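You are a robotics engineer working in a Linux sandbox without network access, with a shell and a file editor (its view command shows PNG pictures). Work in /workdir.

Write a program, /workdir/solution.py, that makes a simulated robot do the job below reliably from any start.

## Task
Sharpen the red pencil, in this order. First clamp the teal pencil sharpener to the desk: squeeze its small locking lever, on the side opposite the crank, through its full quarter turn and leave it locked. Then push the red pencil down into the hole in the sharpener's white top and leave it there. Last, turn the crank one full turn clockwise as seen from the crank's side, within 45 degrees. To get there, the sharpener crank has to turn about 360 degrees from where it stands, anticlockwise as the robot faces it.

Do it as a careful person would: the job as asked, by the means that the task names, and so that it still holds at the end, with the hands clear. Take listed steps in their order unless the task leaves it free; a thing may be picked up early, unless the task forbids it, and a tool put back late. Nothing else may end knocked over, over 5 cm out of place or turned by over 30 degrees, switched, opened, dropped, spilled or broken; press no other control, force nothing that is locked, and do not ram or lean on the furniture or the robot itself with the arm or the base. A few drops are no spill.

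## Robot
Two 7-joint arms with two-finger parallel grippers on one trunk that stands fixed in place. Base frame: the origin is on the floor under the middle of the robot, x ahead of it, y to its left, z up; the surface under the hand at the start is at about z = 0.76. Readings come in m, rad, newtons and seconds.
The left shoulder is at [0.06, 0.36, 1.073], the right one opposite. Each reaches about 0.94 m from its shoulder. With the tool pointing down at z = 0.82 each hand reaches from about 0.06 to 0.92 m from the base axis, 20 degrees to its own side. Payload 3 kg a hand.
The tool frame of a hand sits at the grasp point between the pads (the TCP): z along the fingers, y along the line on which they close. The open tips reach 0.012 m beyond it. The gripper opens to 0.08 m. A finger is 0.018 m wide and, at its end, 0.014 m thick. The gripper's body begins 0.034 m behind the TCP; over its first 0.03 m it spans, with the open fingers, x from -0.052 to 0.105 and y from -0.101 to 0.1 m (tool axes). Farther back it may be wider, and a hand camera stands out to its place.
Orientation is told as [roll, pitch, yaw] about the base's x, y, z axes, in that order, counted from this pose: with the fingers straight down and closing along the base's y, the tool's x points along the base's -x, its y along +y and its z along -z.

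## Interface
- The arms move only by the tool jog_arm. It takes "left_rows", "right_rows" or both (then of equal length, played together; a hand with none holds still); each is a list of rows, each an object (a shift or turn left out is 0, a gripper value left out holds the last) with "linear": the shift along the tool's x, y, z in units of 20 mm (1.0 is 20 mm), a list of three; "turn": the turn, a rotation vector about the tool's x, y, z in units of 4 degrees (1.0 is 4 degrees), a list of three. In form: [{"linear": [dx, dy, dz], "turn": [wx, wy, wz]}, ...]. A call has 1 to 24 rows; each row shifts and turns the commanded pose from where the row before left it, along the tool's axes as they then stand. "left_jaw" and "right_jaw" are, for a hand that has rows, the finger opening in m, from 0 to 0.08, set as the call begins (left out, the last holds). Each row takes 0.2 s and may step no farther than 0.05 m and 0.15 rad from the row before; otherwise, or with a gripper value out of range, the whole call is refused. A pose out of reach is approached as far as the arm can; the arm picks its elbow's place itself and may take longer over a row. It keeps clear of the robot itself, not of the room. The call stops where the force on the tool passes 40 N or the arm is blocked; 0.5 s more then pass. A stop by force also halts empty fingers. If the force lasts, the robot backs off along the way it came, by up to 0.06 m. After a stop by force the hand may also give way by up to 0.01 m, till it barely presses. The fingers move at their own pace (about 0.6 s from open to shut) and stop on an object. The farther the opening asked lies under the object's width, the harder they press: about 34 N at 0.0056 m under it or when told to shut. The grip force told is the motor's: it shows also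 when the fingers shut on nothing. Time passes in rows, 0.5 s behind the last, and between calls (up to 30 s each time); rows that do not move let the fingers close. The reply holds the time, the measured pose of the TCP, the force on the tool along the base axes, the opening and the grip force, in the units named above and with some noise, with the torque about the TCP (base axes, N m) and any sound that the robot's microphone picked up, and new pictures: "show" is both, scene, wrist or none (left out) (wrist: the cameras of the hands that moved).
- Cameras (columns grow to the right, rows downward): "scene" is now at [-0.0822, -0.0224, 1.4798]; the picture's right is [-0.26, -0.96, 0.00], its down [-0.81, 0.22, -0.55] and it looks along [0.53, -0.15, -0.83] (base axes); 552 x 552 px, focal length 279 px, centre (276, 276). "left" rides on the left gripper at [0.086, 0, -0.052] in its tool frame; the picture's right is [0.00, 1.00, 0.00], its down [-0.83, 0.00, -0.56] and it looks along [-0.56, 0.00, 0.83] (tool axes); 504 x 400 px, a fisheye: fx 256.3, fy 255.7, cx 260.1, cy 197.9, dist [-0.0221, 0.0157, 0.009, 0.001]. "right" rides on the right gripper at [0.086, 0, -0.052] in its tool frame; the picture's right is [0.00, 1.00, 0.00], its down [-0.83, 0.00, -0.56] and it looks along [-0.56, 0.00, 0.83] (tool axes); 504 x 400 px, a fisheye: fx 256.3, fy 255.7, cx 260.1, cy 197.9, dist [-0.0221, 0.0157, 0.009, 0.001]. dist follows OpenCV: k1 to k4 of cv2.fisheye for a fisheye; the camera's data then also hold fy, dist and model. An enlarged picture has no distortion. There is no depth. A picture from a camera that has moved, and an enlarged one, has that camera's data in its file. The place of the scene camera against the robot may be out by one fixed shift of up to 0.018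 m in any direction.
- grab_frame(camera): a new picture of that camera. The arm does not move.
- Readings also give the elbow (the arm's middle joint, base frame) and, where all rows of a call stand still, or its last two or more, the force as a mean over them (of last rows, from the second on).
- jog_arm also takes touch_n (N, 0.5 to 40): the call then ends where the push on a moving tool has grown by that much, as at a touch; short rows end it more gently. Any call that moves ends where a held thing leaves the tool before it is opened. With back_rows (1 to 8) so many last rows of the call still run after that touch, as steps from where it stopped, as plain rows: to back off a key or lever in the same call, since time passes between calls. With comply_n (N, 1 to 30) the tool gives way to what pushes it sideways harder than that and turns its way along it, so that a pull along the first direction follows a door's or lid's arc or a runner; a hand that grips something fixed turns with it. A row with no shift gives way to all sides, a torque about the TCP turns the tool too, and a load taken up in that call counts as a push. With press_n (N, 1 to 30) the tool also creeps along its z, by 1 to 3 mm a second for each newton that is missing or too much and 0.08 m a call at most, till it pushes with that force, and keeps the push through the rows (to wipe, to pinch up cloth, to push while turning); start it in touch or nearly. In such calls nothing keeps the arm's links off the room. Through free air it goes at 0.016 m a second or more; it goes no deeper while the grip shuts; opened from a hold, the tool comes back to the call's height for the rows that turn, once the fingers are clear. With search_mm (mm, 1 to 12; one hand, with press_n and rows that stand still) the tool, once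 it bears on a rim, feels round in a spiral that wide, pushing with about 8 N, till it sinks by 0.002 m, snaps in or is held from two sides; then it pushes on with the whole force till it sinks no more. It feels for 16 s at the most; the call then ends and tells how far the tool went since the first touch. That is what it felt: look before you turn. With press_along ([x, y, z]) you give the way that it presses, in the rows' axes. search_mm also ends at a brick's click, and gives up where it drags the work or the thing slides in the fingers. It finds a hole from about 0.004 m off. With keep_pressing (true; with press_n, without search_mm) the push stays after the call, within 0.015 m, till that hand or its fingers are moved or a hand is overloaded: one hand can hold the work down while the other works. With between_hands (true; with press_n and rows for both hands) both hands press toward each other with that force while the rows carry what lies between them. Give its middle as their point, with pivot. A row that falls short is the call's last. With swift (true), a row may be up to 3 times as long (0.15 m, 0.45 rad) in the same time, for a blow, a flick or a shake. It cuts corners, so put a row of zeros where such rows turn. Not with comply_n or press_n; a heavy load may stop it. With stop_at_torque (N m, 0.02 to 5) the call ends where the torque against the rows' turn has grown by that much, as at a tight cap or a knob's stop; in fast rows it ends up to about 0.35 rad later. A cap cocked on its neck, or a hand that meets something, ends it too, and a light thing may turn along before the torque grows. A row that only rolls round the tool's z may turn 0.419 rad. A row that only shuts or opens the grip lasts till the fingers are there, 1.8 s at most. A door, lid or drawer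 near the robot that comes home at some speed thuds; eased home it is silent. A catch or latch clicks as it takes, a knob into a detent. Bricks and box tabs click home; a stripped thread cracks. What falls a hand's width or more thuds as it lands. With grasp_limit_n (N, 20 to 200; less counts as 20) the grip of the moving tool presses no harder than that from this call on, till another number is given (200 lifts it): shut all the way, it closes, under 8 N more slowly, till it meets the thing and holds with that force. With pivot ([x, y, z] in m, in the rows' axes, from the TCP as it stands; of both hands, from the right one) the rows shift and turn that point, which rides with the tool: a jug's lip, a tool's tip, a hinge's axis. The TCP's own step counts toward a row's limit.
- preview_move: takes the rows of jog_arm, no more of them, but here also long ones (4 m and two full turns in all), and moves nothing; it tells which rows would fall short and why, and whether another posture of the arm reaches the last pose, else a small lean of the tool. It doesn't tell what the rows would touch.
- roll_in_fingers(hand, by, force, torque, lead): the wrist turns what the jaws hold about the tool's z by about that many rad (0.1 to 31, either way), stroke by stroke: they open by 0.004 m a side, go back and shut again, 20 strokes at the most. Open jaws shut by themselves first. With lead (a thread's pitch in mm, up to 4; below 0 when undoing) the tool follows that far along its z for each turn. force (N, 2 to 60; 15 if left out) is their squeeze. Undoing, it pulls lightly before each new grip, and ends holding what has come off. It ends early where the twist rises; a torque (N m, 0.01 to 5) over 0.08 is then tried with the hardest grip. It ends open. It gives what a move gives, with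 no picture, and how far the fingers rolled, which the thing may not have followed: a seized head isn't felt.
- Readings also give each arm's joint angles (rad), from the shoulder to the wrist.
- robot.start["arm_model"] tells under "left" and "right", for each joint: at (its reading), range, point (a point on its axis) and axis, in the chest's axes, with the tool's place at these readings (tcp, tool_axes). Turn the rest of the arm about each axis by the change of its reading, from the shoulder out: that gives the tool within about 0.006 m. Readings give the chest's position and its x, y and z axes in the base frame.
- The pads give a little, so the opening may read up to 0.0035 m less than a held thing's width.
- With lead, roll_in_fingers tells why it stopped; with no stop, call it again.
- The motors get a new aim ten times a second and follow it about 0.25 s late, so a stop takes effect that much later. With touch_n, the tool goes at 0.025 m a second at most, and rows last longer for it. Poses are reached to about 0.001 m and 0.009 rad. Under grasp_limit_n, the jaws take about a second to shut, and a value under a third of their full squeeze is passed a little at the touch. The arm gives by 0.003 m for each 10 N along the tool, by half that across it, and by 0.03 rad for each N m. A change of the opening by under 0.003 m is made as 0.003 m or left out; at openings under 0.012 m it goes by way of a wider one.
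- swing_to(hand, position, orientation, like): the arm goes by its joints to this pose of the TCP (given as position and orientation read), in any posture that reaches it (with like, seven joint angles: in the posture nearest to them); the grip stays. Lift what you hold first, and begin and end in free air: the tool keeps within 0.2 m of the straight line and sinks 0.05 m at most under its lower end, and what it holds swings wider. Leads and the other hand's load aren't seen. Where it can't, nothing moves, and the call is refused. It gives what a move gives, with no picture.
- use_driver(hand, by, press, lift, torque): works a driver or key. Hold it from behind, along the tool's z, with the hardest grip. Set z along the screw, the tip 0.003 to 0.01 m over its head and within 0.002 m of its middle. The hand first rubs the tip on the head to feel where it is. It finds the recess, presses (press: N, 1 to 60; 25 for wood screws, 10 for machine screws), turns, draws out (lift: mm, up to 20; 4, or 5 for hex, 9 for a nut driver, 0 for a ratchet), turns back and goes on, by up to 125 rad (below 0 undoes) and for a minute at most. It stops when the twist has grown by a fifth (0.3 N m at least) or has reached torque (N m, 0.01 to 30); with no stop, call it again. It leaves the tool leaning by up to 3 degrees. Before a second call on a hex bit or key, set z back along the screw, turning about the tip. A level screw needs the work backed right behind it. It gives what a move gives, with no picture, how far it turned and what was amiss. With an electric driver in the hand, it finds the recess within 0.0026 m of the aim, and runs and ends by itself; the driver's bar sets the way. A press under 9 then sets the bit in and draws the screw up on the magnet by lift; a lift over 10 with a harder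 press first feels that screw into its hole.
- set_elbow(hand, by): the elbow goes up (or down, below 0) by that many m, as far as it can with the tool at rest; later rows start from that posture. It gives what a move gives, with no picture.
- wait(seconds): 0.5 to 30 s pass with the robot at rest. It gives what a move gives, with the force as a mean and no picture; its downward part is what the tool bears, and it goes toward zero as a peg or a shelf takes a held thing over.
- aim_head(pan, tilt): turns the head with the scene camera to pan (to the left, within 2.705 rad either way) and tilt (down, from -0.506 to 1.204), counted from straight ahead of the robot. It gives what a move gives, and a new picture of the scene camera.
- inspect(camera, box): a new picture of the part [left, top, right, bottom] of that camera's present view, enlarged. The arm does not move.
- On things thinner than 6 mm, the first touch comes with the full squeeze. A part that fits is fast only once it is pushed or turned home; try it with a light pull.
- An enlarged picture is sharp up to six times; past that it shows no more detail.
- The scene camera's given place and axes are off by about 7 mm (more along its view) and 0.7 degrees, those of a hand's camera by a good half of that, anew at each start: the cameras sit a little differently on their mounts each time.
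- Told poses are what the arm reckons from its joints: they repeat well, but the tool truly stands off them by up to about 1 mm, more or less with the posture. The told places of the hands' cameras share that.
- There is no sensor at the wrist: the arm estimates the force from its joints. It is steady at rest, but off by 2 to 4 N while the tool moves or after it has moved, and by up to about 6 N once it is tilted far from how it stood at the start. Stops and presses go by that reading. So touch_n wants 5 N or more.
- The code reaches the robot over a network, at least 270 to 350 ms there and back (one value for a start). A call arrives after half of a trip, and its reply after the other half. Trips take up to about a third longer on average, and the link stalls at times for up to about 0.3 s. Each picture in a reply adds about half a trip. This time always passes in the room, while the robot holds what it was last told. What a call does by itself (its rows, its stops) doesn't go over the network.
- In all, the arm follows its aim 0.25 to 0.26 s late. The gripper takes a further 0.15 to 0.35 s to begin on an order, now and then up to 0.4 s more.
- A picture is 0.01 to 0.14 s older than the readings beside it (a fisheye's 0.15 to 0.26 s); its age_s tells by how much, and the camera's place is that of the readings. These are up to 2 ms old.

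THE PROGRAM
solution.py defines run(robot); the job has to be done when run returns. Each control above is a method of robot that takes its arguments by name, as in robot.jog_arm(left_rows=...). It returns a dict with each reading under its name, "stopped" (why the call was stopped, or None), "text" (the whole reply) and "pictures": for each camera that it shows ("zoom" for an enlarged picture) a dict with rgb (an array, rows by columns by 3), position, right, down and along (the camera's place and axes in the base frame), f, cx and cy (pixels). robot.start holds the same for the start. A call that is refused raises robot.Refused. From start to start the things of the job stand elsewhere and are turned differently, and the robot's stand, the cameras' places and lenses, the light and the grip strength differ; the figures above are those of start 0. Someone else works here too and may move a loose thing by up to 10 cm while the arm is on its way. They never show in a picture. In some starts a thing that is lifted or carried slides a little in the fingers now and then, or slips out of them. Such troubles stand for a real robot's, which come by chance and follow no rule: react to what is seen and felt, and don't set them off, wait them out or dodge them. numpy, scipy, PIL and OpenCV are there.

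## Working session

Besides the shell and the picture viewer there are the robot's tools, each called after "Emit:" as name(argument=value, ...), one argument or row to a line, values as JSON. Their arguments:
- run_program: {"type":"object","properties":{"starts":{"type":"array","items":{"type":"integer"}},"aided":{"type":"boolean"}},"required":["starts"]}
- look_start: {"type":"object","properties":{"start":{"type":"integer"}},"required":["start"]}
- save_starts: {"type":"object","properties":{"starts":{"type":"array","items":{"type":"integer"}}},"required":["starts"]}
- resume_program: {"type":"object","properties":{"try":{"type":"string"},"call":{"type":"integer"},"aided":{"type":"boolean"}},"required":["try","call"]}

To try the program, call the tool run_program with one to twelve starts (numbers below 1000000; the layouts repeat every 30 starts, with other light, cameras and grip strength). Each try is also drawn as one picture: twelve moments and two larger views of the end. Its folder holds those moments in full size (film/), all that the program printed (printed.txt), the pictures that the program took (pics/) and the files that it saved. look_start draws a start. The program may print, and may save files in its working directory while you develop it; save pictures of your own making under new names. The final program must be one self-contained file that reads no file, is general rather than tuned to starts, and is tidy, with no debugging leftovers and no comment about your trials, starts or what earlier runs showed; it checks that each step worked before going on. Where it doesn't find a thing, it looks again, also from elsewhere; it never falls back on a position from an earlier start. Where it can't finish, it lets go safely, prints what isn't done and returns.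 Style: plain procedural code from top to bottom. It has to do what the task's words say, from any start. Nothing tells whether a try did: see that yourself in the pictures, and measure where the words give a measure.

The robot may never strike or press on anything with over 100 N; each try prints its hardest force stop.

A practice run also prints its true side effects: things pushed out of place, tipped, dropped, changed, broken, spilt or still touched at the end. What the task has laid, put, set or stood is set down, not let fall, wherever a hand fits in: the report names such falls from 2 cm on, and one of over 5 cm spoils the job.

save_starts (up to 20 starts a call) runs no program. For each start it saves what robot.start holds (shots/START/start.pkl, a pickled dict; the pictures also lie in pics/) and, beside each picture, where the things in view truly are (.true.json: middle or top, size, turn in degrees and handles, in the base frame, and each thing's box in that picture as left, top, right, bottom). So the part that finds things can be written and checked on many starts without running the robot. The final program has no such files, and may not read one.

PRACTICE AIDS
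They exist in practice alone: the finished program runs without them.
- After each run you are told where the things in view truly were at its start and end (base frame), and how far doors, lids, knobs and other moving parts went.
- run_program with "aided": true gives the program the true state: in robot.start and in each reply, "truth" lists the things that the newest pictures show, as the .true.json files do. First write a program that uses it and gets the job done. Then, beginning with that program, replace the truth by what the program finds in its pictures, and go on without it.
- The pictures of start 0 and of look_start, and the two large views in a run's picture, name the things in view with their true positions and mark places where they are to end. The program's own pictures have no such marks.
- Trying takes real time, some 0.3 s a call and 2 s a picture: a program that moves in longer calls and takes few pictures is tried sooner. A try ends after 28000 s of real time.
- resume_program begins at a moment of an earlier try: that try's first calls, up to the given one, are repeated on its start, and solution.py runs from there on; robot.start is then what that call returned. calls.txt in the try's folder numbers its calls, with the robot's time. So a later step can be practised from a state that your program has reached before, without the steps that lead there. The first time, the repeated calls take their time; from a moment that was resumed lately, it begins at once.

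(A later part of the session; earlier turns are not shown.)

```bash
cd /workdir && grep -n -E "lever|push|press|stopped|cap" runs/018_start14/printed.txt | cut -c1-220 | head -50; grep -n -E "lever|push|press|stopped|cap" runs/018_start8/printed.txt | cut -c1-220 | head -30; ls runs/018_start1; head -c 1500 runs/018_start1/calls.txt
```

```text
7:87 measured [625.57  16.28] err [0.57 0.28 0.53] lever 1.475 crank -0.7296 q [0.71 0.75 0.75 0.81 0.81 0.84] [0.0] [ 0.34  1.93  1.01  3.86 -4.15  2.28]
13:139 cap 0.0572 27.8
19:184 measured [588.91  19.75] err [-0.09  0.75  0.27] lever 0.6453 crank -0.798 q [0.71 0.74 0.77 0.81 0.79 0.81] [0.0, 0.0] [ 1.15  1.81  0.7   3.27 -3.86  3.03]
20:184 lever 1.573 left 0.4975 z[-0.5   0.   -0.87] yaw5
24:207 cap 0.0572 28.3
25:209 push 1.209 desk0.3 arm0.7 z[ 0.53  0.29 -0.8 ] yaw-175 [ 0.37  1.    0.03  1.1   0.51  1.45 -2.92]
27:225 pushed -0.5 [-1.3, -9.8, 6.0] [ 0.24 -3.35  4.36] [82.8, 0.0, ([0.588, 0.024, 0.82], -83.0, 0)]
28:225 press 6.5 5.005
29:227 press 6.7 4.325
30:228 stopped left stopped in row 1 (right hand): the force on the tool passed its limit at 40 N (the readings are from after the stop); the commanded pose is now the measured one [-2.9, -3.3, 0.8]
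31:228 pressed False [-2.9, -3.3, 0.8] [ 0.64 -2.25  2.76] [86.7, 0.0, ([0.587, 0.024, 0.82], -83.0, 0)]
38:279 measured [587.55  24.44] err [0.55 0.44 0.08] lever 90.34 crank -0.1882 q [0.73 0.75 0.77 0.81 0.8  0.79] [86.9, 0.0] [ 1.14  1.71  0.44  3.32 -3.84  3.73]
39:279 lever 1.386 left 0.4905 z[-0.5   0.   -0.87] yaw7
43:302 cap 0.0572 27.8
44:304 push 1.015 desk0.3 arm0.6 z[ 0.53  0.29 -0.8 ] yaw-173 [ 0.36  0.96  0.03  1.16  0.52  1.42 -2.92]
46:320 pushed 0.5 [-3.3, -3.1, 3.3] [ 0.8  -0.52  2.76] [87.1, 0.0, ([0.587, 0.024, 0.82], -83.0, 0)]
47:320 press 2.8 3.035
48:322 press 3.1 2.365
49:323 press 5.1 1.665
50:324 stopped left stopped in row 1 (right hand): the force on the tool passed its limit at 40 N (the readings are from after the stop); the commanded pose is now the measured one [-3.2, -2.8, -0.1]
51:324 pressed False [-3.2, -2.8, -0.1] [1.2  0.08 0.26] [90.0, 0.0, ([0.587, 0.024, 0.82], -83.0, 0)]
56:371 measured [587.65  24.31] err [0.65 0.31 0.24] lever 90.44 crank -0.6996 q [0.72 0.74 0.77 0.8  0.79 0.81] [90.0, 0.0] [ 0.75  1.82  0.79  3.51 -4.15  2.99]
75:427 stopped left stopped in row 14 (left hand): the force on the tool changed by as much as was asked; the commanded pose now lies on the row's line, as far along as the tool got [-2.3, -4.0, 1.1]
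100:604 measured [587.25  24.71] err [ 0.25  0.71 -1.26] lever 93.2 crank 355.5 q [0.68 0.69 0.73 0.77 0.74 0.77] [351.9] [ 1.05  2.01  1.01  3.37 -3.81  3.16]
6:90 measured [623.9  -40.51] err [ 0.9   0.49 -0.78] lever 0.3491 crank -0.1674 q [0.77 0.75 0.66 0.74 0.73 0.71] [0.0, 0.0] [ 0.78  1.68  0.07 -1.67 -2.84 -0.45]
12:140 cap 0.0572 23.4
19:185 measured [598.38 -14.62] err [ 0.38  0.38 -0.24] lever -0.402 crank -0.43 q [0.74 0.73 0.66 0.79 0.77 0.7 ] [0.0, -0.0] [ 0.71  1.63  0.69 -1.32 -2.76 -0.74]
20:185 lever 1.018 left 0.6637 z[-0.71  0.   -0.71] yaw77
24:207 cap 0.0572 23.5
25:209 push 0.4316 arm0.3 z[ 0.51  0.16 -0.84] yaw-119 [ 0.41  0.57  0.03  1.91  0.96  0.59 -2.53]
27:224 pushed -1.3 [5.2, 0.7, 3.7] [3.07 1.02 4.56] [82.4, 0.0, ([0.599, -0.016, 0.82], -13.0, 0)]
28:224 press 5 5.061
29:225 press 6.9 4.051
30:226 press 6.9 3.051
31:227 press 7.4 1.401
32:228 press 7.7 1.031
33:229 press 8.2 -0.5189
34:231 press 10.3 -0.7089
35:232 press 12.8 -0.5589
36:233 press 15.2 -0.3189
37:234 press 17.4 -0.09887
38:234 pressed True [0.4, 2.4, 16.1] [ 2.17  1.02 -1.84] [90.0, 0.0, ([0.599, -0.016, 0.82], -13.0, 0)]
43:280 measured [599.54 -15.24] err [0.54 0.76 0.32] lever 87.1 crank -0.8149 q [0.75 0.72 0.67 0.79 0.78 0.69] [90.0, -0.6] [ 0.68  1.68  0.64 -1.34 -2.74 -0.76]
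62:333 stopped left stopped in row 14 (left hand): the force on the tool changed by as much as was asked; the commanded pose now lies on the row's line, as far along as the tool got [-0.2, -1.1, -0.9]
85:506 measured [599.87 -15.5 ] err [ 0.87  0.5  -0.69] lever 88.28 crank 357 q [0.72 0.67 0.63 0.74 0.73 0.67] [90.0, 356.0] [ 0.21  1.6   0.99 -1.36 -2.65 -0.59]
calls.txt
film
film.png
p001.pkl
p002.pkl
p003.pkl
p004.pkl
p005.pkl
p006.pkl
p007.pkl
p008.pkl
p009.pkl
p010.pkl
p011.pkl
p012.pkl
p013.pkl
p014.pkl
p015.pkl
p016.pkl
p017.pkl
p018.pkl
p019.pkl
p020.pkl
p021.pkl
p022.pkl
p023.pkl
p024.pkl
p025.pkl
p026.pkl
p027.pkl
p028.pkl
p029.pkl
p030.pkl
p031.pkl
p032.pkl
p033.pkl
p034.pkl
p035.pkl
p036.pkl
p037.pkl
p038.pkl
p039.pkl
p040.pkl
p041.pkl
p042.pkl
pics
printed.txt
solution.py
1 2.1 s jog_arm
2 4.0 s jog_arm
3 5.6 s aim_head
4 8.4 s jog_arm
5 8.8 s grab_frame
6 10.4 s jog_arm
7 10.8 s grab_frame
8 12.4 s jog_arm
9 12.8 s grab_frame
10 15.7 s jog_arm
11 16.0 s grab_frame
12 17.6 s jog_arm
13 18.0 s grab_frame
14 19.6 s jog_arm
15 20.0 s grab_frame
16 23.0 s jog_arm
17 23.4 s grab_frame
18 25.0 s jog_arm
19 25.4 s grab_frame
20 27.0 s jog_arm
21 27.4 s grab_frame
22 30.4 s jog_arm
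23 33.1 s jog_arm
24 33.5 s grab_frame
25 35.1 s jog_arm
26 35.5 s grab_frame
27 37.1 s jog_arm
28 37.5 s grab_frame
29 40.3 s jog_arm
30 40.6 s grab_frame
31 42.3 s jog_arm
32 42.6 s grab_frame
33 44.3 s jog_arm
34 44.6 s grab_frame
35 47.1 s jog_arm
36 47.5 s grab_frame
37 49.1 s jog_arm
38 49.5 s grab_frame
39 51.1 s jog_arm
40 51.5 s grab_frame
41 54.6 s jog_arm
42 63.9 s jog_arm
43 64.2 s inspect
44 66.7 s jog_arm
45 67.1 s inspect
46 69.6 s jog_arm
47 69.9 s inspect
48 75.0 s jog_arm
49 77.2 s swing_to
50 80.7 s jog_arm
51 81.1 s inspect
52 83.6 s jog_arm
53 83.9 s inspect
54 86.4 s jog_arm
55 86.8 s inspect
56 89.9 s jog_arm
57 95.0 s grab_frame
58 95.5 s grab_frame
59 129.2 s jog_arm
60 131.3 s jog_arm
61 131.7 s grab_frame
62 134.1 s jog_arm
63 134.5 s grab_frame
64 136.8 s jog_arm
65 139.4 s jog_arm
66 142.7 s jog_arm
67 143.1 s grab_frame
68 145.5 s jog_arm
69 147.9 s jog_arm
70 152.9 s jog_arm
71 156.4 s jog_arm
72 156.8 s inspect
73 159.3 s jog_arm
74 159.6 s inspect
75 162.1 s jog_arm
76 162.5 s inspect
77 167.6 s jog_arm
78 169.5 s swing_to
79 173.0 s jog_arm
```

```bash
cd /workdir && grep -n -E "arrived|stopped" runs/018_start14/printed.txt | cut -c1-150 | head -12; for r in 017_start4 017_start29 018_start8 017_start2 017_start14; do echo $r; grep -n -E "arrived|stopped|pressed" runs/$r/printed.txt | cut -c1-150 | head -6; done; cat runs/019_start1/printed.txt | tail -20; sed -n 1,29p src/90_aided.py
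```

```text
10:132 arrived left [ 0.9   0.41 -0.34  2.04  0.12  0.46 -2.92] [-0.38 -0.48 -0.06]
21:199 arrived right [ 0.47  0.35  0.15  2.14 -1.05  0.35  1.47] [0.06 1.51 0.04]
26:218 arrived left [ 0.53  1.02 -0.24  1.08  0.72  1.52 -3.  ] [ 0.83 -0.26  1.24]
30:228 stopped left stopped in row 1 (right hand): the force on the tool passed its limit at 40 N (the readings are from after the stop); the commande
40:293 arrived right [ 0.15  0.4   0.5   2.12 -1.2   0.44  1.52] [-0.28 -0.65  0.14]
45:313 arrived left [ 0.38  0.96  0.01  1.16  0.54  1.42 -2.92] [-0.06 -0.01 -0.66]
50:324 stopped left stopped in row 1 (right hand): the force on the tool passed its limit at 40 N (the readings are from after the stop); the commande
64:396 arrived left [ 1.13  0.19 -0.08  2.42  0.02  0.53 -0.94] [ 0.13  0.94 -0.4 ]
70:418 arrived left [ 0.45  0.54 -0.29  1.85  1.57  1.78  0.75] [ 0.27 -0.36 -0.3 ]
75:427 stopped left stopped in row 14 (left hand): the force on the tool changed by as much as was asked; the commanded pose now lies on the row's lin
82:450 arrived left [ 0.93  0.45 -0.03  1.99 -0.87  1.21 -1.77] [-0.45 -0.59 -0.15]
017_start4
10:116 arrived right [ 0.46  0.61  0.26  1.74  0.53  0.53 -1.33] [0.61 1.37 0.24]
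14:133 arrived left [ 0.47  0.43 -0.3   2.15  1.22  0.66 -2.76] [-0.73 -0.03  0.47]
16:143 pressed [-1.2, 3.7, 21.2] [ 2.2   1.46 -1.24] [90.0, 0.1, ([0.597, 0.15, 0.82], 0.0, 0)]
30:218 arrived left [ 0.46  0.04  0.07  2.62 -0.    0.47 -0.75] [-0.67  0.22  1.  ]
35:238 arrived left [ 0.17  0.53 -0.23  1.84  1.37  1.91 -2.42] [0.54 1.15 0.  ]
43:261 stopped left stopped in row 13 (left hand): the force on the tool changed by as much as was asked; the commanded pose now lies on the row's lin
017_start29
9:130 arrived left [ 0.87  0.45 -0.35  1.98  0.04  0.51 -2.62] [ 0.14  0.23 -0.76]
20:199 arrived right [ 0.43  0.74  0.2   1.35  0.01  1.27 -2.54] [0.14 0.19 0.64]
24:214 arrived left [ 0.83  0.42 -0.12  2.44  0.64 -0.3   0.42] [ 0.21  0.86 -0.03]
26:225 pressed [-5.1, 7.3, 24.0] [-0.09  1.16 -2.14] [90.0, -0.0, ([0.612, 0.037, 0.82], 90.0, 0)]
52:306 arrived left [ 0.55  0.36  0.32  2.18 -0.18  0.63 -1.25] [-0.13 -0.05  0.3 ]
54:311 stopped left stopped in row 4 (left hand): the force on the tool changed by as much as was asked; the commanded pose now lies on the row's line
018_start8
9:132 arrived left [ 0.8   0.52 -0.24  1.81  0.49  0.71 -1.19] [ 0.02 -0.26 -0.66]
21:199 arrived right [ 0.52  0.35 -0.07  2.15  1.47  0.6  -2.14] [ 0.24 -0.48 -0.63]
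26:216 arrived left [ 0.5   0.57 -0.08  1.9   1.02  0.64 -2.56] [-0.11  0.41  0.57]
38:234 pressed True [0.4, 2.4, 16.1] [ 2.17  1.02 -1.84] [90.0, 0.0, ([0.599, -0.016, 0.82], -13.0, 0)]
51:303 arrived left [ 0.75  0.12  0.15  2.52 -0.04  0.51  0.43] [-0.09  0.93 -0.6 ]
57:323 arrived left [0.23 0.57 0.04 1.77 1.5  1.61 0.79] [0.19 0.78 0.7 ]
017_start2
10:111 arrived left [ 0.61  0.53 -0.46  1.91  1.21  1.13 -2.27] [-0.15 -0.85 -0.33]
14:127 arrived right [ 0.35  0.58  0.26  1.95  0.87  0.39 -1.68] [0.31 0.11 0.32]
16:136 stopped right stopped in row 3 (right hand): the force on the tool passed its limit at 42 N (the readings are from after the stop); the command
17:136 pressed [-1.7, 0.1, 3.0] [ 1.38 -1.05  0.26] [90.0, -0.1, ([0.641, 0.09, 0.82], 174.0, 0)]
32:213 arrived left [ 0.91  0.52  0.16  1.89 -0.12  0.74 -2.42] [-0.45  0.87 -0.1 ]
37:236 arrived left [ 0.16  0.64 -0.11  1.66  1.43  1.81  0.81] [ 0.81  0.63 -0.1 ]
017_start14
10:133 arrived left [ 0.87  0.41 -0.32  2.04  0.1   0.46 -2.92] [0.67 0.72 0.34]
20:217 arrived left [ 0.67  0.39 -0.12  2.04 -0.05  0.46 -2.81] [ 0.15 -0.53 -0.36]
30:303 arrived left [ 1.03  0.44 -0.47  2.03  0.25  0.48 -3.01] [-0.21 -0.01  0.24]
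40:388 arrived left [ 0.7   0.39 -0.15  2.04 -0.04  0.45 -2.81] [-0.11 -0.17 -0.06]
50:474 arrived left [ 1.04  0.44 -0.49  2.03  0.25  0.48 -3.02] [0.69 0.25 0.54]
61:561 arrived left [ 0.69  0.39 -0.13  2.04 -0.04  0.46 -2.81] [-0.3   0.06  0.44]
Traceback (most recent call last):
  File "solution.py", line 1288, in run
    survey(s)
    ~~~~~~^^^
  File "solution.py", line 1339, in survey
    s['room']=true_room(G-off); measure_sharpener(s); s['home']=s['sharpener']
                                ~~~~~~~~~~~~~~~~~^^^
  File "solution.py", line 1341, in measure_sharpener
    t=things(s,'pencil sharpener')[0]
      ~~~~~~~~~~~~~~~~~~~~~~~~~~~~^^^
IndexError: list index out of range
def seg(P,a,b):
    a=np.array(a);b=np.array(b);t=np.clip((P-a)@(b-a)/((b-a)@(b-a)),0,1);return np.linalg.norm(P-a-t[...,None]*(b-a),axis=-1)
def true_room(P):
    def cyl(x,y,r,top): return distance_to([((x,y,0.76),(r,r,top-0.76),2)],P)
    return np.minimum.reduce([cyl(.74,-.16,.032,.823),cyl(.67,-.27,.03,.838),cyl(.86,-.18,.06,.792),cyl(.9,.12,.085,.785),seg(P,(.9,.12,.78),(.912,.163,1.03))-.012,seg(P,(.912,.163,1.03),(.83,-.05,1.19))-.01,
        seg(P,(.826,-.055,1.19),(.82,-.08,1.13))-.035, distance_to([((.82,-.095,1.10),(.072,.072,.025),2)],P),cyl(.462,.468,.12,.806),cyl(.7,-.6,.09,.87),cyl(.93,-.28,.05,.95),0.96-P[...,0]])
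def survey(s):
    for h in SIDE: park(s,h)
    call(s,'aim_head',pan=0,tilt=0.9)
    s['truth']=s['robot'].start['truth']; c=things(s,'scribbled card',False)
    off=np.array(c[0]['centre'])-[0.6,0.26,0.76] if c else np.array(things(s,'rubber stamp',False)[0]['centre'])-[0.67,-0.27,0.799]
    G=np.stack(np.meshgrid(*[np.arange(n) for n in MAP_SHAPE],indexing='ij'),-1).astype(np.float32)*MAP_CELL+MAP_CORNER+MAP_CELL/2
    s['room']=true_room(G-off)
def measure_sharpener(s):
    t=things(s,'pencil sharpener')[0]
    s['sharpener']=shift([*t['centre'][:2],0.76])@turn((t['yaw']-90)*DEG*Z)
    for t in things(s,'suction lever',False): s['lever']=t['now']*DEG
    dbg(s,'true',truths(s))
def sharpener_stayed(s,hand):
    t=things(s,'pencil sharpener')
    return not t or np.linalg.norm(t[0]['centre'][:2]-s['sharpener'][:2,3])<0.003
def find_pencil(s):
    t=red(s)[0]; s['pencil']=shift([*t['centre'][:2],0.764])@turn(t['yaw']*DEG*Z)
def pencil_stayed(s,hand):
    s['truth']=s['robot'].grab_frame(camera=hand)['truth']
    t=red(s,False)[0]; s['pencil']=shift([*t['centre'][:2],0.764])@turn(t['yaw']*DEG*Z); return True
def see_held_pencil(s,hand,facing):
    T=tool_pose(s,hand); dbg(s,truths(s,'p'),place(T,(facing*GRIP_BACK,0,PENCIL_DEPTH))*1000)
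    return place(T,(facing*(GRIP_BACK+.074),0,PENCIL_DEPTH)),facing*T[:3,0],place(s['sharpener'],HOLE_MOUTH)
```

```bash
cd /workdir && cat > solution.py <<'EOF'
import numpy as np
from scipy.spatial.transform import Rotation as R
np.set_printoptions(precision=2,suppress=True,linewidth=200)
def show(r):
    print(round(r['time_s'],1),*[f"\n   {h[0]} {np.array(r[h+'_position'])*1000} {np.degrees(r[h+'_orientation']).round(1)} F{r[h+'_contact_force']} T{r[h+'_ft_torque']} w{r[h+'_grip_width']} J{r[h+'_joint angles']}" for h in ('left','right')],r.get('stopped'))
def run(robot):
    r=robot.start; show(r)
    hand='left' if r['left_grip_width']<0.01 else 'right'
    for k in range(7):
        M=R.from_euler('xyz',r[hand+'_orientation']).as_matrix()@np.diag([-1,1,-1])
        r=robot.jog_arm(**{hand+'_rows':[{'linear':(M.T@[0,0,-0.0012]/0.02).tolist()}]}); show(r)
        if r['stopped']: print(r['text']); break
    for k in range(3):
        show(robot.wait(seconds=1))
EOF
```

```text
(no output)
```

Emit:
resume_program(
  try="018_start1",
  call=100,
)

```text
start 1: the program ran to its end; ended at 236 s after 8 calls; force stops 1, the hardest at 42 N; side effects: sharpener is still touched; sharpener lever is still touched; picture: runs/020_start1/film.png
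truly, at the start (base frame, m): coloured pencil middle [0.415, -0.289, 0.763], turned -111.0 degrees; sharpener hole top [0.636, -0.126, 0.845], turned -79.0 degrees; sharpener crank middle [0.585, -0.136, 0.851], turned to 0.0 degrees (shut 0.0, open 360.0); pencil sharpener middle [0.636, -0.126, 0.82], turned -79.0 degrees; reading record card middle [0.56, -0.345, 0.76], turned -90.0 degrees; rubber stamp middle [0.67, -0.27, 0.799], turned -78.0 degrees; shavings tray middle [0.634, -0.115, 0.789], turned -79.0 degrees; coloured pencil middle [0.45, -0.451, 0.763], turned 90.0 degrees; dial middle [0.74, -0.16, 0.808], turned to 0.0 degrees (shut 0.0, open 355.0); notepad middle [0.56, -0.49, 0.764], turned -88.0 degrees
truly, at the end (base frame, m): coloured pencil middle [0.415, -0.289, 0.763], turned -111.0 degrees; sharpener hole top [0.61, -0.1, 0.845], turned -57.0 degrees; sharpener crank middle [0.567, -0.128, 0.851], turned to -0.0 degrees (shut 0.0, open 360.0); pencil sharpener middle [0.61, -0.1, 0.82], turned -57.0 degrees; shavings tray middle [0.605, -0.09, 0.789], turned -57.0 degrees; dial middle [0.74, -0.16, 0.808], turned to 0.0 degrees (shut 0.0, open 355.0); reading timer middle [0.74, -0.16, 0.777], turned -90.0 degrees; rubber stamp middle [0.67, -0.27, 0.799], turned -78.0 degrees; sponge middle [0.86, -0.18, 0.776]; reading record card middle [0.56, -0.345, 0.76], turned -90.0 degrees; desk lamp middle [0.865, 0.025, 0.988], turned -20.0 degrees; scribbled card middle [0.6, 0.26, 0.76], its own corners [[0.544, 0.309, 0.76], [0.583, 0.188, 0.76], [0.656, 0.211, 0.76], [0.617, 0.332, 0.76]], 100% lying open; ink pad middle [0.734, -0.37, 0.767], turned 0.0 degrees; ink pad lid middle [0.81, -0.37, 0.772], turned to 180.0 degrees (shut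 0.0, open 180.0); coin middle [0.68, -0.46, 0.761], turned 0.0 degrees; coloured pencil middle [0.931, -0.299, 0.828], turned 89.0 degrees
truly, parts that move: sharpener crank turns from 0 (shut) to 360 (open) degrees: 0 at the start, 0 to 0 on the way, -0 at the end; dial turns from 0 (shut) to 355 (open) degrees: 0 at the start, 0 to 0 on the way, 0 at the end; the mystery of the old mill cover turns from 0 (shut) to 178 (open) degrees: -0 at the start, -0 to -0 on the way, -0 at the end; hattie and the kite cover turns from 0 (shut) to 178 (open) degrees: -0 at the start, -0 to -0 on the way, -0 at the end; puzzle club cover turns from 0 (shut) to 178 (open) degrees: -0 at the start, -0 to -0 on the way, -0 at the end; the lilac summer cover turns from 0 (shut) to 178 (open) degrees: -0 at the start, -0 to -0 on the way, -0 at the end; winding key turns from 0 (shut) to 1440 (open) degrees: -0 at the start, -0 to -0 on the way, -0 at the end; music box lid turns from 0 (shut) to 100 (open) degrees: -0 at the start, -0 to -0 on the way, -0 at the end
  33.3] F[-5.0, -0.9, 13.9] T[1.47, 0.83, 1.29] w0.0572 J[0.229, 0.463, 0.272, 2.292, 0.405, -0.129, -0.555] None
230.2 
   l [641.5 -39.9 801.3] [  23.1  -30.1 -159.3] F[-1.3, 2.5, 4.4] T[0.01, 0.02, -0.05] w0.0 J[0.421, 0.894, 0.07, 1.466, 0.752, 0.965, -2.704] 
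   r [610.7 -98.9 860.3] [  0.  -30.1  33.2] F[0.4, -2.6, 1.4] T[1.39, 0.66, 0.9] w0.0572 J[0.229, 0.461, 0.274, 2.293, 0.407, -0.131, -0.553] stopped in row 1 (right hand): the force on the tool passed its limit at 42 N (the readings are from after the stop); the commanded pose is now the measured one
time_s: 230.2
left_position: [0.6415, -0.0399, 0.8013]
left_orientation: [0.403, -0.525, -2.78]
left_contact_force: [-1.3, 2.5, 4.4]
left_ft_torque: [0.01, 0.02, -0.05]
left_grip_width: 0.0
left_grasp_force: 29.5
left_joint angles: [0.421, 0.894, 0.07, 1.466, 0.752, 0.965, -2.704]
left_elbow: [0.329, 0.233, 1.2068]
right_position: [0.6107, -0.0989, 0.8603]
right_orientation: [0.0, -0.525, 0.579]
right_contact_force: [0.4, -2.6, 1.4]
right_ft_torque: [1.39, 0.66, 0.9]
right_grip_width: 0.0572
right_grasp_force: 41.1
right_joint angles: [0.229, 0.461, 0.274, 2.293, 0.407, -0.131, -0.553]
right_elbow: [0.2609, -0.2899, 1.321]
left joints allow a turn about the tool's z of: [1.745, -4.887]
chest position: [-0.0002, -0.0, 1.073]
chest axes: [[1.0, 0.0, 0.0], [0.0, 1.0, 0.0], [0.0, 0.0, 1.0]]
head pan, tilt: [-0.002, 0.899]
stops so far: 1, the hardest at 42 N
stopped in row 1 (right hand): the force on the tool passed its limit at 42 N (the readings are from after the stop); the commanded pose is now the measured one
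232.1 
   l [641.6 -39.9 801.2] [  23.1  -30.1 -159.3] F[-0.4, 2.0, 4.2] T[0.02, 0.03, -0.06] w0.0 J[0.421, 0.894, 0.07, 1.466, 0.752, 0.965, -2.704] 
   r [610.7 -99.  860.3] [  0.  -30.1  33.2] F[0.1, -2.6, 0.2] T[-0.85, -0.47, -0.52] w0.0572 J[0.227, 0.461, 0.274, 2.293, 0.407, -0.131, -0.555] None
233.9 
   l [641.7 -39.9 801.1] [  23.1  -30.1 -159.3] F[-1.4, 2.9, 4.8] T[0.03, 0.03, -0.05] w0.0 J[0.421, 0.894, 0.07, 1.466, 0.752, 0.965, -2.704] 
   r [610.7 -99.  860.3] [  0.  -30.1  33.2] F[0.0, -3.6, 1.7] T[1.41, 0.71, 0.91] w0.0572 J[0.227, 0.461, 0.276, 2.295, 0.407, -0.131, -0.555] None
235.8 
   l [641.7 -39.9 801.1] [  23.1  -30.1 -159.3] F[-1.2, 2.8, 5.0] T[0.03, 0.03, -0.05] w0.0 J[0.421, 0.894, 0.07, 1.466, 0.752, 0.965, -2.704] 
   r [610.7 -99.  860.4] [  0.  -30.1  33.2] F[0.0, -3.1, 1.3] T[1.23, 0.64, 0.73] w0.0572 J[0.227, 0.461, 0.276, 2.295, 0.407, -0.131, -0.555] None
```

```bash
cd /workdir && head -20 runs/020_start1/printed.txt
```

```text
224.8 
   l [642.1 -40.2 803. ] [  23.5  -29.9 -159.5] F[1.4, -0.3, 5.9] T[-0.05, -0.19, 0.09] w0.0 J[0.422, 0.89, 0.068, 1.468, 0.757, 0.962, -2.709] 
   r [611.3 -98.9 860.7] [  0.  -30.2  33.3] F[-6.4, -1.1, 13.3] T[1.09, 0.51, 0.95] w0.0572 J[0.223, 0.463, 0.278, 2.292, 0.405, -0.133, -0.555] None
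225.9 
   l [641.5 -39.6 801.3] [  23.3  -29.9 -159.4] F[-0.6, 2.0, 6.0] T[-0.03, -0.2, 0.09] w0.0 J[0.422, 0.892, 0.068, 1.47, 0.756, 0.962, -2.709] 
   r [611.4 -98.9 860.5] [  0.1 -30.2  33.2] F[-5.9, -1.0, 12.9] T[1.11, 0.54, 0.94] w0.0572 J[0.223, 0.463, 0.278, 2.292, 0.405, -0.131, -0.555] None
226.9 
   l [641.4 -39.8 801.1] [  23.3  -29.9 -159.4] F[-1.1, 2.0, 7.9] T[-0.01, -0.19, 0.07] w0.0 J[0.422, 0.894, 0.068, 1.47, 0.756, 0.962, -2.709] 
   r [611.5 -98.8 860.4] [  0.1 -30.2  33.2] F[-4.5, -0.6, 13.3] T[1.13, 0.55, 0.97] w0.0572 J[0.223, 0.464, 0.278, 2.292, 0.405, -0.133, -0.555] None
228.0 
   l [641.4 -39.9 800.8] [  23.3  -29.9 -159.4] F[-0.2, 2.0, 8.6] T[0.0, -0.07, 0.06] w0.0 J[0.422, 0.894, 0.068, 1.468, 0.756, 0.962, -2.709] 
   r [611.4 -98.9 860.3] [  0.  -30.1  33.3] F[-4.5, -0.1, 9.8] T[-1.29, -0.51, -0.52] w0.0572 J[0.229, 0.463, 0.274, 2.292, 0.405, -0.131, -0.555] None
229.1 
   l [641.4 -40.3 800.6] [  23.3  -30.  -159.4] F[-2.1, 2.3, 11.2] T[-0.02, 0.01, -0.01] w0.0 J[0.422, 0.895, 0.068, 1.468, 0.756, 0.962, -2.709] 
   r [611.2 -98.9 860.3] [  0.  -30.1  33.3] F[-5.0, -0.9, 13.9] T[1.47, 0.83, 1.29] w0.0572 J[0.229, 0.463, 0.272, 2.292, 0.405, -0.129, -0.555] None
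230.2 
   l [641.5 -39.9 801.3] [  23.1  -30.1 -159.3] F[-1.3, 2.5, 4.4] T[0.01, 0.02, -0.05] w0.0 J[0.421, 0.894, 0.07, 1.466, 0.752, 0.965, -2.704] 
   r [610.7 -98.9 860.3] [  0.  -30.1  33.2] F[0.4, -2.6, 1.4] T[1.39, 0.66, 0.9] w0.0572 J[0.229, 0.461, 0.274, 2.293, 0.407, -0.131, -0.553] stopped in row 1 (right hand): the force on the tool passed its limit at 42 N (the readings are from after the stop); the commanded pose is now the measured one
time_s: 230.2
left_position: [0.6415, -0.0399, 0.8013]
```

```bash
cd /workdir && cat > solution.py <<'EOF'
import numpy as np
from scipy.spatial.transform import Rotation as R
np.set_printoptions(precision=2,suppress=True,linewidth=200)
def show(r):
    print(round(r['time_s'],1),*[f"\n   {h[0]} {np.array(r[h+'_position'])*1000} {np.degrees(r[h+'_orientation']).round(1)} F{r[h+'_contact_force']} T{r[h+'_ft_torque']} w{r[h+'_grip_width']}" for h in ('left','right')],r.get('stopped'))
def tr(robot):
    t=robot.grab_frame(camera='scene')['truth']; t=t['things'] if isinstance(t,dict) else t
    print([(x.get('now'),x['centre'],x.get('yaw'),x.get('tilt')) for x in t if x['name'] in('suction lever','pencil sharpener')])
def run(robot):
    r=robot.start; show(r); tr(robot)
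    hand='left' if r['left_grip_width']<0.01 else 'right'
    other='left' if hand=='right' else 'right'
    r=robot.jog_arm(**{other+'_rows':[{}]*4,other+'_jaw':0.07}); show(r); tr(robot)
    for k in range(12):
        M=R.from_euler('xyz',r[hand+'_orientation']).as_matrix()@np.diag([-1,1,-1])
        r=robot.jog_arm(**{hand+'_rows':[{'linear':(M.T@[0,0,-0.0012]/0.02).tolist()}]}); show(r)
        if k%2: tr(robot)
        if r['stopped'] or r[hand+'_contact_force'][2]>24: break
    tr(robot)
EOF
```

```text
(no output)
```

Emit:
resume_program(
  try="018_start2",
  call=70,
  aided=true,
)

```text
start 2: the program ran to its end; ended at 148 s after 20 calls; force stops 0; side effects: sharpener is still touched; sharpener lever is still touched; picture: runs/021_start2/film.png
truly, at the start (base frame, m): suction lever middle [0.631, 0.045, 0.803], turned to 0.0 degrees (shut 0.0, open 90.0); coloured pencil middle [0.328, -0.179, 0.763], turned 156.0 degrees; sharpener hole top [0.637, 0.089, 0.845], turned 173.0 degrees; sharpener crank middle [0.644, 0.141, 0.851], turned to 0.0 degrees (shut 0.0, open 360.0); pencil sharpener middle [0.637, 0.089, 0.82], turned 173.0 degrees; rubber stamp middle [0.67, -0.22, 0.799], turned -78.0 degrees; dial middle [0.74, -0.11, 0.808], turned to 0.0 degrees (shut 0.0, open 355.0); scribbled card middle [0.6, 0.31, 0.76], its own corners [[0.544, 0.359, 0.76], [0.583, 0.238, 0.76], [0.656, 0.261, 0.76], [0.617, 0.382, 0.76]], 100% lying open; reading timer middle [0.74, -0.11, 0.777], turned -90.0 degrees; reading record card middle [0.56, -0.295, 0.76], turned -90.0 degrees
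truly, at the end (base frame, m): suction lever middle [0.659, 0.044, 0.782], turned to 90.0 degrees (shut 0.0, open 90.0); coloured pencil middle [0.328, -0.179, 0.763], turned 156.0 degrees; sharpener hole top [0.642, 0.09, 0.845], turned 175.0 degrees; sharpener crank middle [0.646, 0.142, 0.851], turned to -0.0 degrees (shut 0.0, open 360.0); pencil sharpener middle [0.642, 0.09, 0.82], turned 175.0 degrees; dial middle [0.74, -0.11, 0.808], turned to 0.0 degrees (shut 0.0, open 355.0); reading timer middle [0.74, -0.11, 0.777], turned -90.0 degrees; desk lamp middle [0.865, 0.075, 0.988], turned -20.0 degrees; scribbled card middle [0.6, 0.31, 0.76], its own corners [[0.544, 0.359, 0.76], [0.583, 0.238, 0.76], [0.656, 0.261, 0.76], [0.617, 0.382, 0.76]], 100% lying open; rubber stamp middle [0.67, -0.22, 0.799], turned -78.0 degrees; sponge middle [0.86, -0.13, 0.776]; desk lamp switch middle [0.934, 0.126, 0.782], slid to -0.0 (shut 0.0, open 0.002); reading record card middle [0.56, -0.295, 0.76], turned -90.0 degrees; ink pad middle [0.734, -0.32, 0.767], turned 0.0 degrees; ink pad lid middle [0.81, -0.32, 0.772], turned to 180.0 degrees (shut 0.0, open 180.0); coloured pencil middle [0.931, -0.249, 0.828], turned 89.0 degrees
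truly, parts that move: suction lever turns from 0 (shut) to 90 (open) degrees: 0 at the start, 0 to 90 on the way, 90 at the end; sharpener crank turns from 0 (shut) to 360 (open) degrees: 0 at the start, 0 to 0 on the way, -0 at the end; dial turns from 0 (shut) to 355 (open) degrees: 0 at the start, 0 to 0 on the way, 0 at the end; the mystery of the old mill cover turns from 0 (shut) to 178 (open) degrees: -0 at the start, -0 to -0 on the way, -0 at the end; hattie and the kite cover turns from 0 (shut) to 178 (open) degrees: -0 at the start, -0 to -0 on the way, -0 at the end; puzzle club cover turns from 0 (shut) to 178 (open) degrees: -0 at the start, -0 to -0 on the way, -0 at the end; the lilac summer cover turns from 0 (shut) to 178 (open) degrees: -0 at the start, -0 to -0 on the way, -0 at the end; winding key turns from 0 (shut) to 1440 (open) degrees: -0 at the start, -0 to -0 on the way, -0 at the end
, -0.8, 9.4] T[-0.47, -0.04, -0.14] w0.0 None
136.0 
   l [639.4  90.7 859.5] [  1.1 -45.2 -97.4] F[2.5, -1.3, 9.3] T[0.37, -0.23, 0.36] w0.0708 
   r [663.1  28.2 800.2] [  0.  -31.7  82.7] F[-4.6, -1.0, 10.4] T[-0.42, -0.04, -0.12] w0.0 None
[(86.6, [0.659, 0.043, 0.783], None, None), (None, [0.642, 0.09, 0.82], 175.0, 0)]
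137.5 
   l [639.4  90.8 859.5] [  1.1 -45.2 -97.4] F[2.5, -1.3, 9.2] T[0.37, -0.24, 0.36] w0.0708 
   r [663.5  28.  799.1] [  0.  -31.7  82.7] F[-4.3, -1.7, 11.0] T[-0.35, -0.07, -0.11] w0.0 None
138.5 
   l [639.4  90.7 859.5] [  1.1 -45.1 -97.4] F[2.6, -1.5, 9.1] T[0.36, -0.22, 0.37] w0.0708 
   r [663.6  27.9 798.7] [  0.  -31.7  82.7] F[-4.9, -2.1, 12.1] T[-0.34, 0.06, -0.05] w0.0 None
[(89.5, [0.659, 0.043, 0.782], None, None), (None, [0.642, 0.09, 0.82], 175.0, 0)]
140.0 
   l [639.3  90.7 859.5] [  1.1 -45.1 -97.4] F[2.4, -1.3, 9.1] T[0.35, -0.23, 0.37] w0.0708 
   r [663.8  27.8 798.6] [  0.  -31.8  82.8] F[-5.6, -2.7, 14.4] T[-0.33, 0.1, 0.0] w0.0 None
141.0 
   l [639.3  90.7 859.5] [  1.1 -45.1 -97.4] F[2.5, -1.3, 9.0] T[0.33, -0.22, 0.38] w0.0708 
   r [663.8  27.8 798.6] [ -0.1 -31.8  82.8] F[-4.0, -2.5, 16.1] T[-0.31, 0.07, 0.01] w0.0 None
[(90.0, [0.659, 0.043, 0.782], None, None), (None, [0.642, 0.09, 0.82], 175.0, 0)]
142.5 
   l [639.2  90.7 859.5] [  1.1 -45.1 -97.4] F[2.5, -1.3, 9.0] T[0.36, -0.22, 0.35] w0.0708 
   r [663.8  27.9 798.5] [ -0.2 -31.8  82.8] F[-4.9, -2.5, 17.9] T[-0.33, 0.08, 0.0] w0.0 None
143.5 
   l [639.2  90.7 859.5] [  1.1 -45.1 -97.4] F[2.5, -1.2, 8.9] T[0.34, -0.22, 0.37] w0.0708 
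   r [663.8  27.9 798.5] [ -0.2 -31.9  82.8] F[-5.4, -2.8, 19.7] T[-0.33, 0.1, 0.0] w0.0 None
[(90.0, [0.659, 0.043, 0.782], None, None), (None, [0.642, 0.09, 0.82], 175.0, 0)]
145.0 
   l [639.1  90.7 859.5] [  1.1 -45.1 -97.4] F[2.3, -1.3, 8.8] T[0.34, -0.22, 0.38] w0.0708 
   r [663.9  27.9 798.5] [ -0.2 -31.9  82.8] F[-6.3, -3.3, 21.4] T[-0.31, 0.1, 0.0] w0.0 None
146.0 
   l [639.   90.7 859.5] [  1.1 -45.1 -97.4] F[2.5, -1.3, 8.8] T[0.36, -0.24, 0.37] w0.0708 
   r [663.9  27.9 798.5] [ -0.2 -31.9  82.9] F[-7.2, -3.8, 23.5] T[-0.31, 0.1, -0.02] w0.0 None
[(90.0, [0.659, 0.043, 0.782], None, None), (None, [0.642, 0.09, 0.82], 175.0, 0)]
147.5 
   l [639.   90.7 859.5] [  1.1 -45.1 -97.4] F[2.4, -1.4, 8.7] T[0.35, -0.21, 0.35] w0.0708 
   r [664.   27.9 798.4] [ -0.2 -31.9  82.9] F[-7.8, -4.2, 25.3] T[-0.3, 0.12, 0.0] w0.0 None
[(90.0, [0.659, 0.044, 0.782], None, None), (None, [0.642, 0.09, 0.82], 175.0, 0)]
```

```bash
cd /workdir && head -14 runs/021_start2/printed.txt; ls runs/021_start2/film | head -20
```

```text
131.0 
   l [641.5  90.1 860.6] [  0.3 -45.3 -95.6] F[6.0, -3.5, 10.6] T[0.01, -0.17, 1.15] w0.0573 
   r [662.3  28.4 801.4] [  0.1 -31.7  82.7] F[-3.6, -0.7, 8.7] T[-0.47, -0.03, -0.09] w0.0 None
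[(85.0, [0.658, 0.043, 0.784], None, None), (None, [0.642, 0.09, 0.82], 175.0, 0)]
133.5 
   l [639.5  90.8 859.5] [  1.1 -45.2 -97.4] F[2.7, -1.3, 9.3] T[0.35, -0.23, 0.35] w0.0708 
   r [662.8  28.2 801.1] [  0.  -31.7  82.7] F[-3.3, -0.4, 8.1] T[-0.47, -0.07, -0.12] w0.0 None
[(85.1, [0.658, 0.043, 0.784], None, None), (None, [0.642, 0.09, 0.82], 175.0, 0)]
135.0 
   l [639.5  90.7 859.5] [  1.1 -45.2 -97.4] F[2.7, -1.2, 9.2] T[0.33, -0.22, 0.36] w0.0708 
   r [662.8  28.2 801. ] [  0.  -31.7  82.7] F[-4.1, -0.8, 9.4] T[-0.47, -0.04, -0.14] w0.0 None
136.0 
   l [639.4  90.7 859.5] [  1.1 -45.2 -97.4] F[2.5, -1.3, 9.3] T[0.37, -0.23, 0.36] w0.0708 
   r [663.1  28.2 800.2] [  0.  -31.7  82.7] F[-4.6, -1.0, 10.4] T[-0.42, -0.04, -0.12] w0.0 None
00_0s.png
01_17s.png
02_31s.png
03_49s.png
04_64s.png
05_82s.png
06_94s.png
07_122s.png
08_131s.png
09_139s.png
10_144s.png
11_148s.png
```

View /workdir/runs/021_start2/film.png

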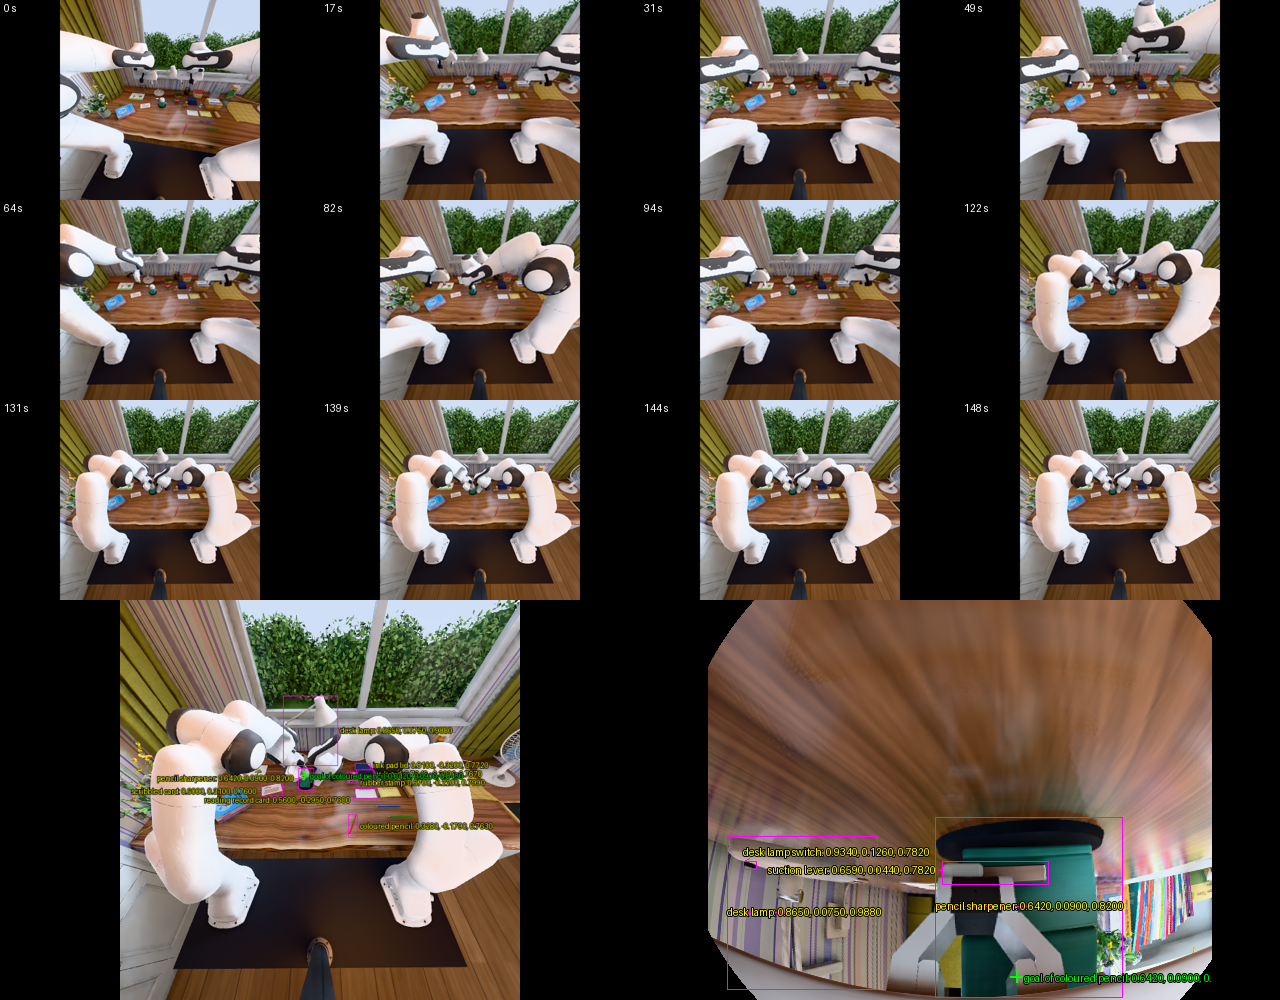

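Emit:
resume_program(
  try="018_start1",
  call=100,
  aided=true,
)

```text
start 1: the program ran to its end; ended at 243 s after 20 calls; force stops 0; side effects: sharpener is still touched; sharpener lever is still touched; picture: runs/022_start1/film.png
truly, at the start (base frame, m): coloured pencil middle [0.415, -0.289, 0.763], turned -111.0 degrees; sharpener hole top [0.636, -0.126, 0.845], turned -79.0 degrees; sharpener crank middle [0.585, -0.136, 0.851], turned to 0.0 degrees (shut 0.0, open 360.0); pencil sharpener middle [0.636, -0.126, 0.82], turned -79.0 degrees; reading record card middle [0.56, -0.345, 0.76], turned -90.0 degrees; rubber stamp middle [0.67, -0.27, 0.799], turned -78.0 degrees; shavings tray middle [0.634, -0.115, 0.789], turned -79.0 degrees; coloured pencil middle [0.45, -0.451, 0.763], turned 90.0 degrees; dial middle [0.74, -0.16, 0.808], turned to 0.0 degrees (shut 0.0, open 355.0); notepad middle [0.56, -0.49, 0.764], turned -88.0 degrees
truly, at the end (base frame, m): suction lever middle [0.637, -0.057, 0.782], turned to 90.0 degrees (shut 0.0, open 90.0); coloured pencil middle [0.415, -0.289, 0.763], turned -111.0 degrees; sharpener hole top [0.611, -0.099, 0.845], turned -57.0 degrees; sharpener crank middle [0.568, -0.128, 0.851], turned to -0.0 degrees (shut 0.0, open 360.0); pencil sharpener middle [0.611, -0.099, 0.82], turned -57.0 degrees; shavings tray middle [0.605, -0.09, 0.789], turned -57.0 degrees; dial middle [0.74, -0.16, 0.808], turned to 0.0 degrees (shut 0.0, open 355.0); reading timer middle [0.74, -0.16, 0.777], turned -90.0 degrees; rubber stamp middle [0.67, -0.27, 0.799], turned -78.0 degrees; sponge middle [0.86, -0.18, 0.776]; reading record card middle [0.56, -0.345, 0.76], turned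 -90.0 degrees; desk lamp middle [0.865, 0.025, 0.988], turned -20.0 degrees; scribbled card middle [0.6, 0.26, 0.76], its own corners [[0.544, 0.309, 0.76], [0.583, 0.188, 0.76], [0.656, 0.211, 0.76], [0.617, 0.332, 0.76]], 100% lying open; ink pad middle [0.734, -0.37, 0.767], turned 0.0 degrees; ink pad lid middle [0.81, -0.37, 0.772], turned to 180.0 degrees (shut 0.0, open 180.0); coloured pencil middle [0.931, -0.299, 0.828], turned 89.0 degrees
truly, parts that move: sharpener crank turns from 0 (shut) to 360 (open) degrees: 0 at the start, 0 to 0 on the way, -0 at the end; dial turns from 0 (shut) to 355 (open) degrees: 0 at the start, 0 to 0 on the way, 0 at the end; suction lever turns from 0 (shut) to 90 (open) degrees: 88.6 at the start, 88.6 to 90 on the way, 90 at the end; ink pad lid turns from 0 (shut) to 180 (open) degrees: 180 at the start, 180 to 180 on the way, 180 at the end
l [641.4 -39.8 801. ] [  23.3  -30.  -159.4] F[-0.5, 1.6, 6.6] T[-0.01, -0.03, 0.05] w0.0 
   r [ 612.2 -100.   855.6] [  0.2 -29.9  32.9] F[-0.2, -1.6, 1.0] T[0.27, 0.26, 0.21] w0.0706 None
[(90.0, [0.637, -0.057, 0.782], None, None), (None, [0.611, -0.099, 0.82], -57.0, 0)]
231.5 
   l [641.4 -40.  800.6] [  23.2  -30.1 -159.4] F[-3.9, 3.1, 10.5] T[0.06, 0.03, 0.05] w0.0 
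   r [ 612.2 -100.   855.7] [  0.2 -29.9  32.9] F[0.0, -1.8, 1.0] T[0.27, 0.23, 0.2] w0.0704 None
232.6 
   l [641.4 -40.  800.5] [  23.3  -30.  -159.3] F[-1.5, 2.4, 10.6] T[0.06, 0.01, 0.05] w0.0 
   r [ 612.2 -100.   855.6] [  0.2 -29.9  32.9] F[-0.1, -1.8, 1.0] T[0.29, 0.22, 0.2] w0.0704 None
[(90.0, [0.637, -0.057, 0.782], None, None), (None, [0.611, -0.099, 0.82], -57.0, 0)]
234.2 
   l [641.2 -40.3 800.1] [  23.2  -30.1 -159.4] F[-5.1, 3.6, 14.3] T[0.17, 0.14, 0.02] w0.0 
   r [ 612.1 -100.1  855.7] [  0.1 -29.9  32.9] F[0.1, -2.1, 1.0] T[0.29, 0.23, 0.19] w0.0704 None
235.2 
   l [641.2 -40.4 800. ] [  23.2  -30.  -159.3] F[-2.8, 3.0, 14.5] T[0.15, 0.12, -0.01] w0.0 
   r [ 612.1 -100.1  855.7] [  0.1 -29.9  32.9] F[0.1, -2.1, 1.0] T[0.26, 0.25, 0.21] w0.0704 None
[(90.0, [0.637, -0.057, 0.782], None, None), (None, [0.611, -0.099, 0.82], -57.0, 0)]
236.8 
   l [641.2 -40.5 799.7] [  23.3  -30.  -159.4] F[-3.5, 3.1, 16.1] T[0.16, 0.14, -0.02] w0.0 
   r [ 612.1 -100.1  855.7] [  0.1 -29.9  32.9] F[0.3, -2.2, 0.9] T[0.28, 0.25, 0.2] w0.0704 None
237.9 
   l [641.4 -40.6 799.6] [  23.3  -30.  -159.4] F[-4.2, 3.3, 18.2] T[0.2, 0.17, -0.02] w0.0 
   r [ 612.1 -100.1  855.8] [  0.1 -29.9  32.9] F[0.3, -2.4, 1.0] T[0.29, 0.26, 0.21] w0.0704 None
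[(90.0, [0.637, -0.057, 0.782], None, None), (None, [0.611, -0.099, 0.82], -57.0, 0)]
239.6 
   l [641.5 -40.7 799.5] [  23.3  -30.  -159.4] F[-5.2, 4.0, 20.6] T[0.21, 0.17, -0.04] w0.0 
   r [ 612.1 -100.1  855.8] [  0.1 -29.9  32.9] F[0.4, -2.5, 1.0] T[0.26, 0.25, 0.19] w0.0704 None
240.6 
   l [641.6 -40.7 799.4] [  23.4  -30.  -159.5] F[-5.8, 2.8, 24.0] T[0.18, 0.18, 0.01] w0.0 
   r [ 612.  -100.2  855.9] [  0.1 -29.9  32.9] F[0.4, -2.6, 1.0] T[0.28, 0.25, 0.22] w0.0704 None
[(90.0, [0.637, -0.057, 0.782], None, None), (None, [0.611, -0.099, 0.82], -57.0, 0)]
242.2 
   l [641.8 -40.7 799.2] [  23.3  -30.  -159.4] F[-7.7, 5.5, 26.6] T[0.24, 0.17, -0.01] w0.0 
   r [ 612.  -100.2  855.9] [  0.1 -30.   32.9] F[0.6, -2.9, 1.0] T[0.26, 0.26, 0.21] w0.0704 None
[(90.0, [0.637, -0.057, 0.782], None, None), (None, [0.611, -0.099, 0.82], -57.0, 0)]
```

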